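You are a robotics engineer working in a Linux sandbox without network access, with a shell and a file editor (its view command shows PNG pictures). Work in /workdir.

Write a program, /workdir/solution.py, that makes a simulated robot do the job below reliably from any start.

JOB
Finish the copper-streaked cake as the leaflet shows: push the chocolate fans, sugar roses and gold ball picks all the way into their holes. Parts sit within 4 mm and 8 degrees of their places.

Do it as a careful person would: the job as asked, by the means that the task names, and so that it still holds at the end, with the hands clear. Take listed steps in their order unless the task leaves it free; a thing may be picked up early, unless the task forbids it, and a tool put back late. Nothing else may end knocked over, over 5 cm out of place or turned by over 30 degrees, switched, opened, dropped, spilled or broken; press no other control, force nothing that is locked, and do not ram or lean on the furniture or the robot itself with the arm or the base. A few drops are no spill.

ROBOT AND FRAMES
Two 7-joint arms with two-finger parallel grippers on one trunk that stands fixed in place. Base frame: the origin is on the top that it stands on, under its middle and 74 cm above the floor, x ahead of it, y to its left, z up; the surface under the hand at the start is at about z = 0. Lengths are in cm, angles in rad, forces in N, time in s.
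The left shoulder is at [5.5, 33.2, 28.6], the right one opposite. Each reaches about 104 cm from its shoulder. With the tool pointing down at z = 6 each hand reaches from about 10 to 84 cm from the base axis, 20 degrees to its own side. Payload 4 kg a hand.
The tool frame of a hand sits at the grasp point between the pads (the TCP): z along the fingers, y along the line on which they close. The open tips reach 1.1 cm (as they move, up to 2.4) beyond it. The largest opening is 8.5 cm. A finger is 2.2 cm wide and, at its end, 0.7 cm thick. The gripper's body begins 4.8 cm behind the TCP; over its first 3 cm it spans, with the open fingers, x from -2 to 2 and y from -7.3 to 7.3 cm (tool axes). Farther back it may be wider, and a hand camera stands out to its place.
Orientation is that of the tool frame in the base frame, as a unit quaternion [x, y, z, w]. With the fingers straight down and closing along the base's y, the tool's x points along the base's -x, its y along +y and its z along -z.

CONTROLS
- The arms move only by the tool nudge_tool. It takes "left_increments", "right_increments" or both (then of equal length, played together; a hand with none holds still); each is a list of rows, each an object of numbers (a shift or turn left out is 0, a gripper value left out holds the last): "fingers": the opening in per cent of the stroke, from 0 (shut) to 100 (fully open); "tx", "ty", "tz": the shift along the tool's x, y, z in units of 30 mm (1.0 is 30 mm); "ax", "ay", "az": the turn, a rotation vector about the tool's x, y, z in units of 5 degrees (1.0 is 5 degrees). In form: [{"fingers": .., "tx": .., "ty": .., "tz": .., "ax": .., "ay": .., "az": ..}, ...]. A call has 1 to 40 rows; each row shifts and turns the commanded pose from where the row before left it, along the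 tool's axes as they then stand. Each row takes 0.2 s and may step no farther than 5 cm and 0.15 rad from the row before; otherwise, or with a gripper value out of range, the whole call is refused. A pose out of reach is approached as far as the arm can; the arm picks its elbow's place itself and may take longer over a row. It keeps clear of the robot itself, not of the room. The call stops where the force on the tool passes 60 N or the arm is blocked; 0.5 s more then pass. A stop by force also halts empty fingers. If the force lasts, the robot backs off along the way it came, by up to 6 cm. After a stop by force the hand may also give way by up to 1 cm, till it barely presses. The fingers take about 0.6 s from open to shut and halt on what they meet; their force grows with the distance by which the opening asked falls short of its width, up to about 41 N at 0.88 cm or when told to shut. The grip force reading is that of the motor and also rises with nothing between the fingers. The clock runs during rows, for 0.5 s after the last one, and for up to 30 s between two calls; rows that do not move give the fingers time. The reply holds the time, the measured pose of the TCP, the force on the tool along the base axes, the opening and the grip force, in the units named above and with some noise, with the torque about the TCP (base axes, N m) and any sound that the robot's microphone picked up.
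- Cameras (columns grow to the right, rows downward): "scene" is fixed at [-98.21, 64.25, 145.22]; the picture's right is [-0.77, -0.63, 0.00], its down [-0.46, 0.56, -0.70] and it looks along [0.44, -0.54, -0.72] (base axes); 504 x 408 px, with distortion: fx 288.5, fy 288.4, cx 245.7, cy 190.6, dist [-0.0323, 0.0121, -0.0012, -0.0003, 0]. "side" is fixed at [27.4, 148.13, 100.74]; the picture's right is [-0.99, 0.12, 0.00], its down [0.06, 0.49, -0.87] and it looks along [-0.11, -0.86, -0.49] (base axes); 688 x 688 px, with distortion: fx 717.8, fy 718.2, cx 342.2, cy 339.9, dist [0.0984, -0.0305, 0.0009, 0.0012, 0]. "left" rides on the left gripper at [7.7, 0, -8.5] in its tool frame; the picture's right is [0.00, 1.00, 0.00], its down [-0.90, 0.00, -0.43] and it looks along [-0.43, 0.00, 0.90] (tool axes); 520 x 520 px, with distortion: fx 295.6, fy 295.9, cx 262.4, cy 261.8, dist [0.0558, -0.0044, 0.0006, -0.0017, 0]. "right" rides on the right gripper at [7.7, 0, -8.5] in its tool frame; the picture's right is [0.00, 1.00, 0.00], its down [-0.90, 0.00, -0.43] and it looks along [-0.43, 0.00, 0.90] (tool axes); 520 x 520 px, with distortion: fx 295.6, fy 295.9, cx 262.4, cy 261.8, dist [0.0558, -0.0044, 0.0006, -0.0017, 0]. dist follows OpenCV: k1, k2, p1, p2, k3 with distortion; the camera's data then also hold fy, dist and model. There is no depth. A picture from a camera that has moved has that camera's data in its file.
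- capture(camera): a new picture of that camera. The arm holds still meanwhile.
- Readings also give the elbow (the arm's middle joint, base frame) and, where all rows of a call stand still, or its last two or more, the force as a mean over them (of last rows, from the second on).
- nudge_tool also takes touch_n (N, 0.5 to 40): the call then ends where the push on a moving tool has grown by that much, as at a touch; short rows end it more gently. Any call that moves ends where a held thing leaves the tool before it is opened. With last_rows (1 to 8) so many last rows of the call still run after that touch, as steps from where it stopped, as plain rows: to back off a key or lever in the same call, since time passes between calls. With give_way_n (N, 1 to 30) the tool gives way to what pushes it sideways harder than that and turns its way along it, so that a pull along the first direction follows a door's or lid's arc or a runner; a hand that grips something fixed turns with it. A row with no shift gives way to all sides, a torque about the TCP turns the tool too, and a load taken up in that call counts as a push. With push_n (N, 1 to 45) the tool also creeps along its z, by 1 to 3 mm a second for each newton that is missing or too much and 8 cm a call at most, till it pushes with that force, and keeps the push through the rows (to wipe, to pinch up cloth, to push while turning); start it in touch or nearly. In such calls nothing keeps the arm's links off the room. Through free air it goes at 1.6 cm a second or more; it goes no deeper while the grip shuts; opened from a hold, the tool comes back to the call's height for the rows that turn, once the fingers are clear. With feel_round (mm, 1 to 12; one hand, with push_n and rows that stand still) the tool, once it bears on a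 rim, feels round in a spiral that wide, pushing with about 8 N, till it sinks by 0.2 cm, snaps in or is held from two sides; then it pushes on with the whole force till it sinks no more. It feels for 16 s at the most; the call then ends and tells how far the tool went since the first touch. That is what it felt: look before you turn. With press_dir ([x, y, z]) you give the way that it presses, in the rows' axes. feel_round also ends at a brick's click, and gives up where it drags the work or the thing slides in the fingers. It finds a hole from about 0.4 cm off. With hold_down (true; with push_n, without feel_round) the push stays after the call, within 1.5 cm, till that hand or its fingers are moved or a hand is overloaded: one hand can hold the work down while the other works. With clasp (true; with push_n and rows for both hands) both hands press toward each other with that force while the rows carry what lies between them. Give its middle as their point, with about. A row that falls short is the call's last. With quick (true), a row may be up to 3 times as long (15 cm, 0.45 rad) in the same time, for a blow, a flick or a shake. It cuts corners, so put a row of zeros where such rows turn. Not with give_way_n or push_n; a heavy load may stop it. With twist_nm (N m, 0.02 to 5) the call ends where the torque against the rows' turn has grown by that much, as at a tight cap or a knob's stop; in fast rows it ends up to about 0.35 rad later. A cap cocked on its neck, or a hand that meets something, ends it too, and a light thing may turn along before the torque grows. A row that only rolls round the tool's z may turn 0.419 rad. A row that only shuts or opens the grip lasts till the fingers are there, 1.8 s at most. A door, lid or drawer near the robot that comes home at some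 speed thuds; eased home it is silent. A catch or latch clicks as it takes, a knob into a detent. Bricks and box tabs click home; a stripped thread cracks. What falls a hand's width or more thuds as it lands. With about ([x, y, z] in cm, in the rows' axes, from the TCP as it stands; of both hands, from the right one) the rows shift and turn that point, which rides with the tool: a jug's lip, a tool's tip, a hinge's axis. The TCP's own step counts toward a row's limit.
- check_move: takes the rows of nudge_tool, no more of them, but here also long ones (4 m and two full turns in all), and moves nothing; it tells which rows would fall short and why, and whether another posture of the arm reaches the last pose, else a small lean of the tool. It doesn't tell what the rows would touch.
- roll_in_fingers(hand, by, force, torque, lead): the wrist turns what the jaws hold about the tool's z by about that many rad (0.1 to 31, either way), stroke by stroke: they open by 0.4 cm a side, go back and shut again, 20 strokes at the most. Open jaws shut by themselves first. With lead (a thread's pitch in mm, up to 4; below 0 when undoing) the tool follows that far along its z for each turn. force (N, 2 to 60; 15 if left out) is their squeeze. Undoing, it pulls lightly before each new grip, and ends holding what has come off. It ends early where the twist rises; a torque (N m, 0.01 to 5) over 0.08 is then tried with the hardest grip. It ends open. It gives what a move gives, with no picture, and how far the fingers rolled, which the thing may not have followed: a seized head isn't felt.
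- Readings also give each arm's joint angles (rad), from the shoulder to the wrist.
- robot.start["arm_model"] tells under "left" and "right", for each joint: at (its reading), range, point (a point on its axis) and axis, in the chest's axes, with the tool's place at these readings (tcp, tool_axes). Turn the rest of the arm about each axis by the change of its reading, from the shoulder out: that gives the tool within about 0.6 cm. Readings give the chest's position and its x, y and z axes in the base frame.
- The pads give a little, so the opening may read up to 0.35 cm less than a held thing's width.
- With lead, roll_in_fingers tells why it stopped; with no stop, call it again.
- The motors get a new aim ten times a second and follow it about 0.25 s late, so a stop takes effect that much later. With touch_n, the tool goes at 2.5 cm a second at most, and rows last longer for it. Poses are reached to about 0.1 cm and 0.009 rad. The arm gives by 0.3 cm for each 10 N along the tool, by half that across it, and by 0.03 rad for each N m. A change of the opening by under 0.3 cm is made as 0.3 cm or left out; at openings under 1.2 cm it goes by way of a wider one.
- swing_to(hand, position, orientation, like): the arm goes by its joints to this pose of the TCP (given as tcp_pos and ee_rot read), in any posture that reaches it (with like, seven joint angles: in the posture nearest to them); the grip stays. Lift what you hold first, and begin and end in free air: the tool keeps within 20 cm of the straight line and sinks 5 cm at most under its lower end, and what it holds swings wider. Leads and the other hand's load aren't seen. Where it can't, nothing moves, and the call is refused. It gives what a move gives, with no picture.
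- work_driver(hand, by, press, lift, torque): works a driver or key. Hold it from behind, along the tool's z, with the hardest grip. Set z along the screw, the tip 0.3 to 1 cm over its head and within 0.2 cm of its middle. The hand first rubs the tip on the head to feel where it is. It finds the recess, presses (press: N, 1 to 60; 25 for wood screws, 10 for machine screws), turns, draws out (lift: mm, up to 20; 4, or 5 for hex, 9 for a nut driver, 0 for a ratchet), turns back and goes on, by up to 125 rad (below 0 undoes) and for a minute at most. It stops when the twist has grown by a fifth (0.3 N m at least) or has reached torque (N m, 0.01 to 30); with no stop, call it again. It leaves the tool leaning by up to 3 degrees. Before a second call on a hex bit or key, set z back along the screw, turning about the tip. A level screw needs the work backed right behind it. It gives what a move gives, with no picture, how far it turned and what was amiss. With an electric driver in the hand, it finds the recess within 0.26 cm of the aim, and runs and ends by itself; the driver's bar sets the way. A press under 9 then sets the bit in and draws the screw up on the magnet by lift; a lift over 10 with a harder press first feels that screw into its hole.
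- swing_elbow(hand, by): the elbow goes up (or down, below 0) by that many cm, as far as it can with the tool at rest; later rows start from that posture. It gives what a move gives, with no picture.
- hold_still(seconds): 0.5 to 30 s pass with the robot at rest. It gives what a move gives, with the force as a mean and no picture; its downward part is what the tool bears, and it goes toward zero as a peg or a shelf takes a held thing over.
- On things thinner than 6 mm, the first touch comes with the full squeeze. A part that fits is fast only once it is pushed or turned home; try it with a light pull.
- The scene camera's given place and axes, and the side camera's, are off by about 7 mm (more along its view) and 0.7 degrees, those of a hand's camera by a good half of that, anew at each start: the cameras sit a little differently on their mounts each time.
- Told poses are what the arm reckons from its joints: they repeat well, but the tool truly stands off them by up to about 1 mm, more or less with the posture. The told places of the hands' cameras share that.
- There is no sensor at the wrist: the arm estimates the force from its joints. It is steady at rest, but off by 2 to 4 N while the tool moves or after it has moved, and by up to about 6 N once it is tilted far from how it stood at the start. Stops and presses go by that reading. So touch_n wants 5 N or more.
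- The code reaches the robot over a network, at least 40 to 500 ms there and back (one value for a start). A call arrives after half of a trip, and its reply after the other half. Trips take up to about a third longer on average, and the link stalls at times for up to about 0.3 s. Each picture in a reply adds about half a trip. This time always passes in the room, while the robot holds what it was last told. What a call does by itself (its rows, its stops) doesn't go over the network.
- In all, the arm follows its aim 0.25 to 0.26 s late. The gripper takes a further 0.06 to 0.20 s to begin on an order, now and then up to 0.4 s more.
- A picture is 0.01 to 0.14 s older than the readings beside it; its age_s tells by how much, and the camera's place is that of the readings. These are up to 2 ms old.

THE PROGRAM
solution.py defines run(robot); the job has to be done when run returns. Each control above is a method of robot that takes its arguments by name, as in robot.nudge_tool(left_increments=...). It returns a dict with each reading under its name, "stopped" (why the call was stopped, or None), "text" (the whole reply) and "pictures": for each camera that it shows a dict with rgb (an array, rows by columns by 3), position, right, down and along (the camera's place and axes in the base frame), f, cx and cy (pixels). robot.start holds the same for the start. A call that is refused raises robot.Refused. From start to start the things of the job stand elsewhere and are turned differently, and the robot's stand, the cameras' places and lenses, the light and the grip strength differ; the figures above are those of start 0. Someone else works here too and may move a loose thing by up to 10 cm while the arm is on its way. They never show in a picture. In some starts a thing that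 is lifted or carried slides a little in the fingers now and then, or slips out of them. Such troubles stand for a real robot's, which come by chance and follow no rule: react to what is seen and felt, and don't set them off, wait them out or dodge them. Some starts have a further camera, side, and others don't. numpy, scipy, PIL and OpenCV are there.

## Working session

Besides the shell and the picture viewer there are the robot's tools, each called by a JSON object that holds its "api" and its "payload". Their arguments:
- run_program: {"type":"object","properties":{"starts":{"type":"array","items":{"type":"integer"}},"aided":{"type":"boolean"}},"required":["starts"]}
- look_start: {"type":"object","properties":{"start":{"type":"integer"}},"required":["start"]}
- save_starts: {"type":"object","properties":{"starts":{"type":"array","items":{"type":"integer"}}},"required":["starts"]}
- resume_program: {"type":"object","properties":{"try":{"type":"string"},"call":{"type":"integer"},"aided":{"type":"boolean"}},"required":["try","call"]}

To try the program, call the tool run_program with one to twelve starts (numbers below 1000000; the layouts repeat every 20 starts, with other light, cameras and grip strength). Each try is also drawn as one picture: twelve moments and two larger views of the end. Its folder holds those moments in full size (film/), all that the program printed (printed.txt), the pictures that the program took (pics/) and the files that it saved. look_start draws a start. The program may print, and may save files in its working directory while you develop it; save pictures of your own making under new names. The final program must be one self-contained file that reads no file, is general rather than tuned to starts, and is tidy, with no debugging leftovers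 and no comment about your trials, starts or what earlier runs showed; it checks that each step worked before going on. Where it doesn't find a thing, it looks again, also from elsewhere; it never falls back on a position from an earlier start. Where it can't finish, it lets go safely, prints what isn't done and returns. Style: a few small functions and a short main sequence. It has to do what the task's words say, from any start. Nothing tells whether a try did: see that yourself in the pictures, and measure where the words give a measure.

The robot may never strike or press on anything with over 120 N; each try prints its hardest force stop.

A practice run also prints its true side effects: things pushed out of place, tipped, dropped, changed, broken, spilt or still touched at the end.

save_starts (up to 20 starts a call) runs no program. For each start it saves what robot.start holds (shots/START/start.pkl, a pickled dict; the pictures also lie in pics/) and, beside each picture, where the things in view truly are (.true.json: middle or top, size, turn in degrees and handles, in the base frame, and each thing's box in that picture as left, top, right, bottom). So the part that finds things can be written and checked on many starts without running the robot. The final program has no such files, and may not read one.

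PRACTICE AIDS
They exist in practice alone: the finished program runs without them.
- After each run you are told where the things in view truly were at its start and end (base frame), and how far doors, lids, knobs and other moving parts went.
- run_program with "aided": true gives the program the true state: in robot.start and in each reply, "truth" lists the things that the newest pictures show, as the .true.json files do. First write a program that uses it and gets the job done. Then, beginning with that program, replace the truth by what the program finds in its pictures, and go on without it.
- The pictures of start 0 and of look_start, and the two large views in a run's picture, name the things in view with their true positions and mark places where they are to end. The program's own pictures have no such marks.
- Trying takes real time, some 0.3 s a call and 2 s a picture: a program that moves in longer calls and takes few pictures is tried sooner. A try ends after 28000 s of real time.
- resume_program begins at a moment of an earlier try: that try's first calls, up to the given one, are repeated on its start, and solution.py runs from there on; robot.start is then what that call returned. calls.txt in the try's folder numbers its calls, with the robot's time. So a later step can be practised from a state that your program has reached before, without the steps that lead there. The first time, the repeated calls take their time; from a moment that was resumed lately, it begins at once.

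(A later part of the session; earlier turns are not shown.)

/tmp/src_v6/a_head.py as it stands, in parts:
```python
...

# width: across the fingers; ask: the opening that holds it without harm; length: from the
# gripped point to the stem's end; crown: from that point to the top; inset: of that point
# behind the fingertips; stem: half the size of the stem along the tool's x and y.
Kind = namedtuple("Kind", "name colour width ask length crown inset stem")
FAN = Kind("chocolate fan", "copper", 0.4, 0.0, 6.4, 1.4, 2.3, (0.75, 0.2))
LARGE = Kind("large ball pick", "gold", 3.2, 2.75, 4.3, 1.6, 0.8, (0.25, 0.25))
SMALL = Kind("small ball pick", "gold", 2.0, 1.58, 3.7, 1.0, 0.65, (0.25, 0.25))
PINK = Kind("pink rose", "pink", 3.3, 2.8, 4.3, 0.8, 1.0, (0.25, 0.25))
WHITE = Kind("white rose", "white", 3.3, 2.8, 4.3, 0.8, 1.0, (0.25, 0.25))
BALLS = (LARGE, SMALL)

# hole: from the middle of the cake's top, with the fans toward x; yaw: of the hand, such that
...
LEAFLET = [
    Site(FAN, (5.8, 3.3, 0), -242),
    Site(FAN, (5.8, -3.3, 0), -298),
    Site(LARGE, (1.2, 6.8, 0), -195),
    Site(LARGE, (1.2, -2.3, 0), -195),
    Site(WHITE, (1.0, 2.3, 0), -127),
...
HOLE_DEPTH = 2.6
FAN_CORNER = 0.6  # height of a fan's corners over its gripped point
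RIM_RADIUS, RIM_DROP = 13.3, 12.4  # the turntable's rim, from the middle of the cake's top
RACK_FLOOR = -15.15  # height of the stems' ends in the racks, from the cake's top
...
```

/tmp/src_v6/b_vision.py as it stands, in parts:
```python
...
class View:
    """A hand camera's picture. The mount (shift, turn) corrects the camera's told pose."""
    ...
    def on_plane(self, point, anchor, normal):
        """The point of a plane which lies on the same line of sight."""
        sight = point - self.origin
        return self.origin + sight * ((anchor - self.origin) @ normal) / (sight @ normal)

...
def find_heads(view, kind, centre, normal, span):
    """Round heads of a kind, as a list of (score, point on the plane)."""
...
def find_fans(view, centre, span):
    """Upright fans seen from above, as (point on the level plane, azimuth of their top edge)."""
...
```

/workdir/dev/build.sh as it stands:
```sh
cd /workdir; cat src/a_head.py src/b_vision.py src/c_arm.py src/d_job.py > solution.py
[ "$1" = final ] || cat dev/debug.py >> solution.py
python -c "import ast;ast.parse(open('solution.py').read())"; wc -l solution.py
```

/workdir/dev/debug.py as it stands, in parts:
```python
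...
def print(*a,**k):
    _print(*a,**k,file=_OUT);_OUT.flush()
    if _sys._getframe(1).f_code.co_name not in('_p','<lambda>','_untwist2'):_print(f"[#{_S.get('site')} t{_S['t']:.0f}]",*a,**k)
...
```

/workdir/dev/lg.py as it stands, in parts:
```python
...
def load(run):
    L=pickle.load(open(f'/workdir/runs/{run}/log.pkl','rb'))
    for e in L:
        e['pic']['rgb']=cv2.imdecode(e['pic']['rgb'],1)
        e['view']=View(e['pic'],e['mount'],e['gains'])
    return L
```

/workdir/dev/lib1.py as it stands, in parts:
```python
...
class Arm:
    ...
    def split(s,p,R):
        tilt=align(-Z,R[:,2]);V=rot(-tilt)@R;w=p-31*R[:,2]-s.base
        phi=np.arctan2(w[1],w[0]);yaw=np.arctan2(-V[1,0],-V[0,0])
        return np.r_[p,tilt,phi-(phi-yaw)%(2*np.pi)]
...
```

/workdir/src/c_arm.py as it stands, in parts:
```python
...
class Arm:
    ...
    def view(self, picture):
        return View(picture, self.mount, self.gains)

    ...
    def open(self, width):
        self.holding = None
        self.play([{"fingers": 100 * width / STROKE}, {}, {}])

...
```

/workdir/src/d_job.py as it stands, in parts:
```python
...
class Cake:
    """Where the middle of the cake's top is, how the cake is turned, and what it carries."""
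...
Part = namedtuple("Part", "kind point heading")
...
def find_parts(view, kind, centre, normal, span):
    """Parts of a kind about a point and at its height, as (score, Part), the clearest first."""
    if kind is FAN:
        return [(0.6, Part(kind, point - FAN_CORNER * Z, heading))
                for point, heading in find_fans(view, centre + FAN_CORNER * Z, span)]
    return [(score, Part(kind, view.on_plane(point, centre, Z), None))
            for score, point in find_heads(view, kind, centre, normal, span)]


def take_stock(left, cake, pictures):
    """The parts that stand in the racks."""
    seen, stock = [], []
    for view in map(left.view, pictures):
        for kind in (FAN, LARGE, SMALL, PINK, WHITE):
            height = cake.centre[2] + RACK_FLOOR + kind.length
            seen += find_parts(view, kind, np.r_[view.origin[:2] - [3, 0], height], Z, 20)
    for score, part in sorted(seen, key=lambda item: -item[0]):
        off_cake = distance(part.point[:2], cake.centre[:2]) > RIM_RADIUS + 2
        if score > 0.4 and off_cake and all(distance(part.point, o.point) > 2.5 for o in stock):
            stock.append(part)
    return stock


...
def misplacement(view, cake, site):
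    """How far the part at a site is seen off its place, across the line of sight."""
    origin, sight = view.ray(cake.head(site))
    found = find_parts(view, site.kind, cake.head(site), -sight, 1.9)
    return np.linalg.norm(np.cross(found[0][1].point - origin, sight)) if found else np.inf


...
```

```bash
cd /workdir && cp -r src /tmp/src_v7 && python - <<'EOF'
p='src/a_head.py';s=open(p).read()
old=s[s.index('# width: across the fingers'):s.index('BALLS = (LARGE, SMALL)')]
new='''# width: across the fingers; ask: the opening that holds it without harm; length: from the
# gripped point to the stem's end; crown, outline: from that point up to the top and to the
# outline that a camera sees; inset: of that point behind the fingertips; stem: half the size
# of the stem along the tool's x and y.
Kind = namedtuple("Kind", "name colour width ask length crown outline inset stem")
FAN = Kind("chocolate fan", "copper", 0.4, 0.0, 6.4, 1.4, 0.6, 2.3, (0.75, 0.2))
LARGE = Kind("large ball pick", "gold", 3.2, 2.75, 4.3, 1.6, 0.0, 0.8, (0.25, 0.25))
SMALL = Kind("small ball pick", "gold", 2.0, 1.58, 3.7, 1.0, 0.0, 0.65, (0.25, 0.25))
PINK = Kind("pink rose", "pink", 3.3, 2.8, 4.3, 0.8, -0.55, 1.0, (0.25, 0.25))
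WHITE = Kind("white rose", "white", 3.3, 2.8, 4.3, 0.8, -0.45, 1.0, (0.25, 0.25))
'''
s=s.replace(old,new).replace("FAN_CORNER = 0.6  # height of a fan's corners over its gripped point\n","")
open(p,'w').write(s)
p='src/d_job.py';s=open(p).read()
old=s[s.index('    if kind is FAN:\n        return [(0.6'):s.index('def take_stock')]
new='''    rise = kind.outline * Z
    if kind is FAN:
        return [(0.6, Part(kind, point - rise, heading))
                for point, heading in find_fans(view, centre + rise, span)]
    return [(score, Part(kind, view.on_plane(point, centre + rise, Z) - rise, None))
            for score, point in find_heads(view, kind, centre + rise, normal, span)]


'''
s=s.replace(old,new);open(p,'w').write(s)
EOF
grep -n FAN_CORNER src/*; python - <<'EOF'
exec(open('/workdir/dev/lg.py').read())
import glob,collections,re
D=collections.defaultdict(list);T=collections.defaultdict(list);bad=0
for r in sorted(glob.glob('runs/026_*')+glob.glob('runs/037_*')+glob.glob('runs/024_*')):
    L=pickle.load(open(r+'/log.pkl','rb'))
    scans=[]
    for e in L:
        if e['fn']=='scan' and e['site'] is None:
            e['pic']['rgb']=cv2.imdecode(e['pic']['rgb'],1);scans.append(e['pic'])
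        if e['fn']!='see_home' or e['site'] not in(0,4,5,6): continue
        e['pic']['rgb']=cv2.imdecode(e['pic']['rgb'],1);v=View(e['pic'],e['mount'],e['gains'])
        c=Cake(e['cake'][0]);c.yaw=e['cake'][1];s=LEAFLET[e['site']]
        D[e['site']].append(misplacement(v,c,s));last=e
    if len(scans)==3:
        class A: view=staticmethod(lambda p:View(p,last['mount'],last['gains']))
        st=take_stock(A,Cake(last['cake'][0]),scans)
        n=collections.Counter(p.kind.name for p in st)
        if [n[k.name] for k in (FAN,LARGE,SMALL,PINK,WHITE)]!=[2,2,5,2,1]: print(r,dict(n))
        for p in st:
            if p.kind in(PINK,WHITE):T[p.kind.name+str(int(p.point[1]>0))].append(p.point[:2])
    for m in re.finditer(r'^#([456]) t\d+ \| tip \[([^\]]*)\]',open(r+'/trace.txt').read(),re.M): T['tip'+m[1]].append([float(x) for x in m[2].split()])
for k,a in sorted(D.items()):print(k,len(a),'mean %.2f max %.2f'%(np.mean(a),np.max(a)))
for k,a in sorted(T.items()):print(k,len(a),np.mean(a,0),np.std(a,0))
EOF
```

```text
0 26 mean 0.11 max 0.28
4 26 mean 0.16 max 0.39
5 26 mean 0.12 max 0.29
6 26 mean 0.15 max 0.30
pink rose0 26 [18.62 -4.55] [0.09 0.12]
pink rose1 26 [18.65  2.52] [0.09 0.11]
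tip4 26 [-0.27  0.01 -0.03] [0.08 0.1  0.07]
tip5 26 [-0.4   0.08 -0.04] [0.08 0.12 0.12]
tip6 26 [-0.48 -0.08 -0.05] [0.08 0.11 0.06]
white rose1 26 [18.8   9.17] [0.23 0.24]
```

```bash
cd /workdir && sh dev/build.sh
```

```text
1144 solution.py
```

{"api": "run_program", "payload": {"starts": [512,306,309]}}

```text
start 512: the program ran to its end; ended at 712 s after 523 calls; force stops 0; side effects: none; picture: runs/040_start512/film.png
truly, at the start (base frame, cm): copper-streaked cake middle [29.2, 30.0, 10.4], turned -90.0 degrees; copper chocolate fan middle [24.1, 7.0, 5.3], turned -90.0 degrees; copper chocolate fan middle [24.1, -2.0, 5.3], turned -90.0 degrees; large gold ball pick middle [23.9, 65.1, 4.3], turned -90.0 degrees; large gold ball pick middle [24.0, 58.1, 4.3], turned -90.0 degrees; white sugar rose middle [18.4, 9.5, 3.9], turned -90.0 degrees; pink sugar rose middle [18.6, 2.6, 3.9], turned -90.0 degrees; pink sugar rose middle [18.6, -4.4, 3.9], turned -90.0 degrees; small gold ball pick middle [23.9, 51.0, 3.7], turned -90.0 degrees; small gold ball pick middle [18.5, 49.1, 3.7], turned -90.0 degrees; small gold ball pick middle [18.5, 54.9, 3.7], turned -90.0 degrees; small gold ball pick middle [18.5, 60.7, 3.7], turned -90.0 degrees; small gold ball pick middle [18.5, 66.5, 3.7], turned -90.0 degrees; cake topper leaflet middle [60.5, -5.5, 13.3], turned -92.0 degrees; low turntable platter middle [29.2, 30.0, 3.7], turned to -0.0 degrees (shut 0.0, open 360.0); cake topper board middle [31.7, 30.0, 1.7], turned -90.0 degrees
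truly, at the end (base frame, cm): copper-streaked cake middle [29.2, 30.0, 10.4], turned -91.0 degrees; copper chocolate fan middle [35.0, 26.6, 17.8], turned -119.0 degrees; copper chocolate fan middle [35.1, 33.3, 17.8], turned -63.0 degrees; large gold ball pick middle [30.5, 36.8, 16.8], turned -90.0 degrees; large gold ball pick middle [30.4, 27.7, 16.8], turned -91.0 degrees; white sugar rose middle [30.3, 32.3, 16.4], turned -90.0 degrees; pink sugar rose middle [29.8, 23.1, 16.4], turned -87.0 degrees; pink sugar rose middle [25.5, 35.9, 16.4], turned -90.0 degrees; small gold ball pick middle [21.8, 32.7, 16.2], turned -92.0 degrees; small gold ball pick middle [20.1, 26.0, 12.2], turned -66.0 degrees; small gold ball pick middle [20.0, 33.8, 9.8], turned -110.0 degrees; small gold ball pick middle [25.2, 24.7, 16.2], turned -87.0 degrees; small gold ball pick middle [25.4, 30.8, 16.2], turned -89.0 degrees; low turntable platter middle [29.2, 30.0, 3.7], turned to -0.6 degrees (shut 0.0, open 360.0); cake topper board middle [31.7, 30.0, 1.7], turned -90.0 degrees; cake topper leaflet middle [60.5, -5.5, 13.3], turned -92.0 degrees
truly, parts that move: low turntable platter turns from 0 (shut) to 360 (open) degrees: -0 at the start, -77.3 to 1.1 on the way, -0.6 at the end

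start 306: the program ran to its end; ended at 767 s after 569 calls; force stops 0; side effects: none; picture: runs/040_start306/film.png
truly, at the start (base frame, cm): copper-streaked cake middle [29.2, 30.0, 10.4], turned -90.0 degrees; copper chocolate fan middle [24.1, 7.0, 5.3], turned -90.0 degrees; copper chocolate fan middle [24.1, -2.0, 5.3], turned -90.0 degrees; large gold ball pick middle [23.9, 65.1, 4.3], turned -90.0 degrees; large gold ball pick middle [24.0, 58.1, 4.3], turned -90.0 degrees; white sugar rose middle [18.4, 9.5, 3.9], turned -90.0 degrees; pink sugar rose middle [18.6, 2.6, 3.9], turned -90.0 degrees; pink sugar rose middle [18.6, -4.4, 3.9], turned -90.0 degrees; small gold ball pick middle [23.9, 51.0, 3.7], turned -90.0 degrees; small gold ball pick middle [18.5, 49.1, 3.7], turned -90.0 degrees; small gold ball pick middle [18.5, 54.9, 3.7], turned -90.0 degrees; small gold ball pick middle [18.5, 60.7, 3.7], turned -90.0 degrees; small gold ball pick middle [18.5, 66.5, 3.7], turned -90.0 degrees; cake topper leaflet middle [60.1, -7.7, 13.3], turned -89.0 degrees; low turntable platter middle [29.2, 30.0, 3.7], turned to -0.0 degrees (shut 0.0, open 360.0); cake topper board middle [31.7, 30.0, 1.7], turned -90.0 degrees
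truly, at the end (base frame, cm): copper-streaked cake middle [29.2, 30.0, 10.4], turned -90.0 degrees; copper chocolate fan middle [35.1, 26.6, 17.8], turned -118.0 degrees; copper chocolate fan middle [35.0, 33.3, 17.8], turned -61.0 degrees; large gold ball pick middle [30.5, 36.8, 16.8], turned -89.0 degrees; large gold ball pick middle [30.5, 27.6, 16.8], turned -88.0 degrees; white sugar rose middle [30.2, 32.3, 16.4], turned -84.0 degrees; pink sugar rose middle [29.9, 23.0, 16.4], turned -83.0 degrees; pink sugar rose middle [25.4, 35.7, 16.4], turned -88.0 degrees; small gold ball pick middle [21.8, 32.5, 16.2], turned -88.0 degrees; small gold ball pick middle [20.2, 25.9, 12.2], turned -64.0 degrees; small gold ball pick middle [20.0, 33.6, 9.8], turned -111.0 degrees; small gold ball pick middle [25.2, 24.6, 16.2], turned -88.0 degrees; small gold ball pick middle [25.4, 30.7, 16.2], turned -88.0 degrees; low turntable platter middle [29.2, 30.0, 3.7], turned to 0.3 degrees (shut 0.0, open 360.0); cake topper board middle [31.7, 30.0, 1.7], turned -90.0 degrees; cake topper leaflet middle [60.1, -7.7, 13.3], turned -89.0 degrees
truly, parts that move: low turntable platter turns from 0 (shut) to 360 (open) degrees: -0 at the start, -77.8 to 0.3 on the way, 0.3 at the end
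[#3 t231] large ball pick: the part has slid in the fingers; trying again
[#3 t246] large ball pick: the part has slid in the fingers; trying again
[#6 t389] pink rose: the part has slid in the fingers; trying again
[#7 t454] small ball pick: the part has slid in the fingers; trying again

start 309: the program ran to its end; ended at 786 s after 525 calls; force stops 0; side effects: none; picture: runs/040_start309/film.png
truly, at the start (base frame, cm): copper-streaked cake middle [29.2, 30.0, 10.4], turned -90.0 degrees; copper chocolate fan middle [24.1, 7.0, 5.3], turned -90.0 degrees; copper chocolate fan middle [24.1, -2.0, 5.3], turned -90.0 degrees; large gold ball pick middle [23.9, 65.1, 4.3], turned -90.0 degrees; large gold ball pick middle [24.0, 58.1, 4.3], turned -90.0 degrees; white sugar rose middle [18.4, 9.5, 3.9], turned -90.0 degrees; pink sugar rose middle [18.6, 2.6, 3.9], turned -90.0 degrees; pink sugar rose middle [18.6, -4.4, 3.9], turned -90.0 degrees; small gold ball pick middle [23.9, 51.0, 3.7], turned -90.0 degrees; small gold ball pick middle [18.5, 49.1, 3.7], turned -90.0 degrees; small gold ball pick middle [18.5, 54.9, 3.7], turned -90.0 degrees; small gold ball pick middle [18.5, 60.7, 3.7], turned -90.0 degrees; small gold ball pick middle [18.5, 66.5, 3.7], turned -90.0 degrees; cake topper leaflet middle [60.0, -5.5, 13.3], turned -89.0 degrees; low turntable platter middle [29.2, 30.0, 3.7], turned to -0.0 degrees (shut 0.0, open 360.0); cake topper board middle [31.7, 30.0, 1.7], turned -90.0 degrees
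truly, at the end (base frame, cm): copper-streaked cake middle [29.2, 30.0, 10.4], turned -89.0 degrees; copper chocolate fan middle [35.0, 26.7, 17.8], turned -117.0 degrees; copper chocolate fan middle [34.9, 33.4, 17.8], turned -61.0 degrees; large gold ball pick middle [30.3, 36.7, 16.8], turned -89.0 degrees; large gold ball pick middle [30.4, 27.6, 16.8], turned -89.0 degrees; white sugar rose middle [30.2, 32.3, 16.4], turned -84.0 degrees; pink sugar rose middle [29.9, 23.1, 16.4], turned -82.0 degrees; pink sugar rose middle [25.3, 35.7, 16.4], turned -82.0 degrees; small gold ball pick middle [21.8, 32.4, 16.2], turned -87.0 degrees; small gold ball pick middle [20.2, 25.8, 12.2], turned -64.0 degrees; small gold ball pick middle [25.3, 24.5, 16.2], turned -86.0 degrees; small gold ball pick middle [25.4, 30.7, 16.2], turned -88.0 degrees; low turntable platter middle [29.2, 30.0, 3.7], turned to 0.8 degrees (shut 0.0, open 360.0); cake topper board middle [31.7, 30.0, 1.7], turned -90.0 degrees; cake topper leaflet middle [60.0, -5.5, 13.3], turned -89.0 degrees
truly, parts that move: low turntable platter turns from 0 (shut) to 360 (open) degrees: -0 at the start, -78.7 to 0.8 on the way, 0.8 at the end
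```

```bash
cd /workdir && grep -h '^#[4-6] ' runs/040_*/trace.txt | sed -E 's/<[0-9.]+> //g' | cut -c1-190; grep -h '^#10' runs/040_start309/trace.txt | grep -o 'off.*'; sh dev/build.sh final; awk 'length>100' solution.py | wc -l; grep -c -e pickle -e truth -e _print solution.py; md5sum solution.py; cp solution.py /tmp/final_v8.py
```

```text
#4 t277 | tip [ 0.03 -0.11  0.08] tilt [1.  0.8] N 13.0 hole [ 0.01 -0.04 -0.  ] yaw -2.0 -0.9 -1.7 -2.6 0.0 -0.6 -0.7 -2.6 -0.9 -0.6 off 0.24 
#5 t319 | tip [-0.09 -0.21 -0.  ] tilt [ 2.6 -0.3] N 12.8 hole [-0.01  0.01 -0.  ] yaw -4.0 -1.1 -1.7 -1.5 -1.1 -1.1 -0.8 1.1 -0.4 1.1 off 0.14 
#6 t363 | tip [-0.02 -0.28  0.03] tilt [ 4.  -0.9] N 11.7 hole [ 0.   -0.01  0.  ] yaw -2.7 pink rose: the part has slid in the fingers; trying again
#4 t269 | tip [-0.08 -0.22  0.01] tilt [2.  0.7] N 12.5 hole [-0.   -0.01  0.  ] yaw -2.0 1.0 0.9 1.8 2.9 0.9 0.9 1.1 1.2 4.1 off 0.19 
#5 t318 | tip [-0.19  0.02  0.01] tilt [-0.9 -1.6] N 12.4 hole [-0.04  0.    0.  ] yaw -3.1 1.3 0.3 0.6 1.0 0.9 1.0 1.3 0.9 0.7 off 0.17 
#6 t367 | tip [-0.23 -0.18 -0.1 ] tilt [ 1.2 -2.2] N 11.8 hole [ 0.01  0.01 -0.  ] yaw -3.3 0.7 0.5 0.5 1.3 1.1 1.2 1.7 3.9 5.4 off 0.28 
#4 t246 | tip [-0.06  0.14 -0.11] tilt [-2.4  1.5] N 10.5 hole [-0.    0.04  0.  ] yaw -0.1 -0.4 0.2 -0.5 -0.7 0.5 -0.4 0.3 -0.1 3.1 off 0.14 
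#5 t288 | tip [-0.04  0.11 -0.13] tilt [-1.2 -1.2] N 10.4 hole [ 0.01  0.04 -0.  ] yaw -0.2 -2.0 -3.4 0.0 -1.3 -1.1 -0.9 0.1 -0.8 2.4 off 0.23 
#6 t333 | tip [-0.21 -0.   -0.11] tilt [ 0.4 -2.3] N 10.6 hole [ 0.09  0.03 -0.  ] yaw -0.5 -0.7 0.0 -1.0 -0.4 -1.0 -1.6 -1.2 1.5 3.8 off 0.18 
off 0.08 -0.2 0.1 -0.2 -0.4 -0.3 -0.6 -0.9 -0.8 -1.1 -0.8 -0.8 PUSH True off 0.08 
1071 solution.py
0
0
1de81edc45a73202faf751392b27f2c6  solution.py
```

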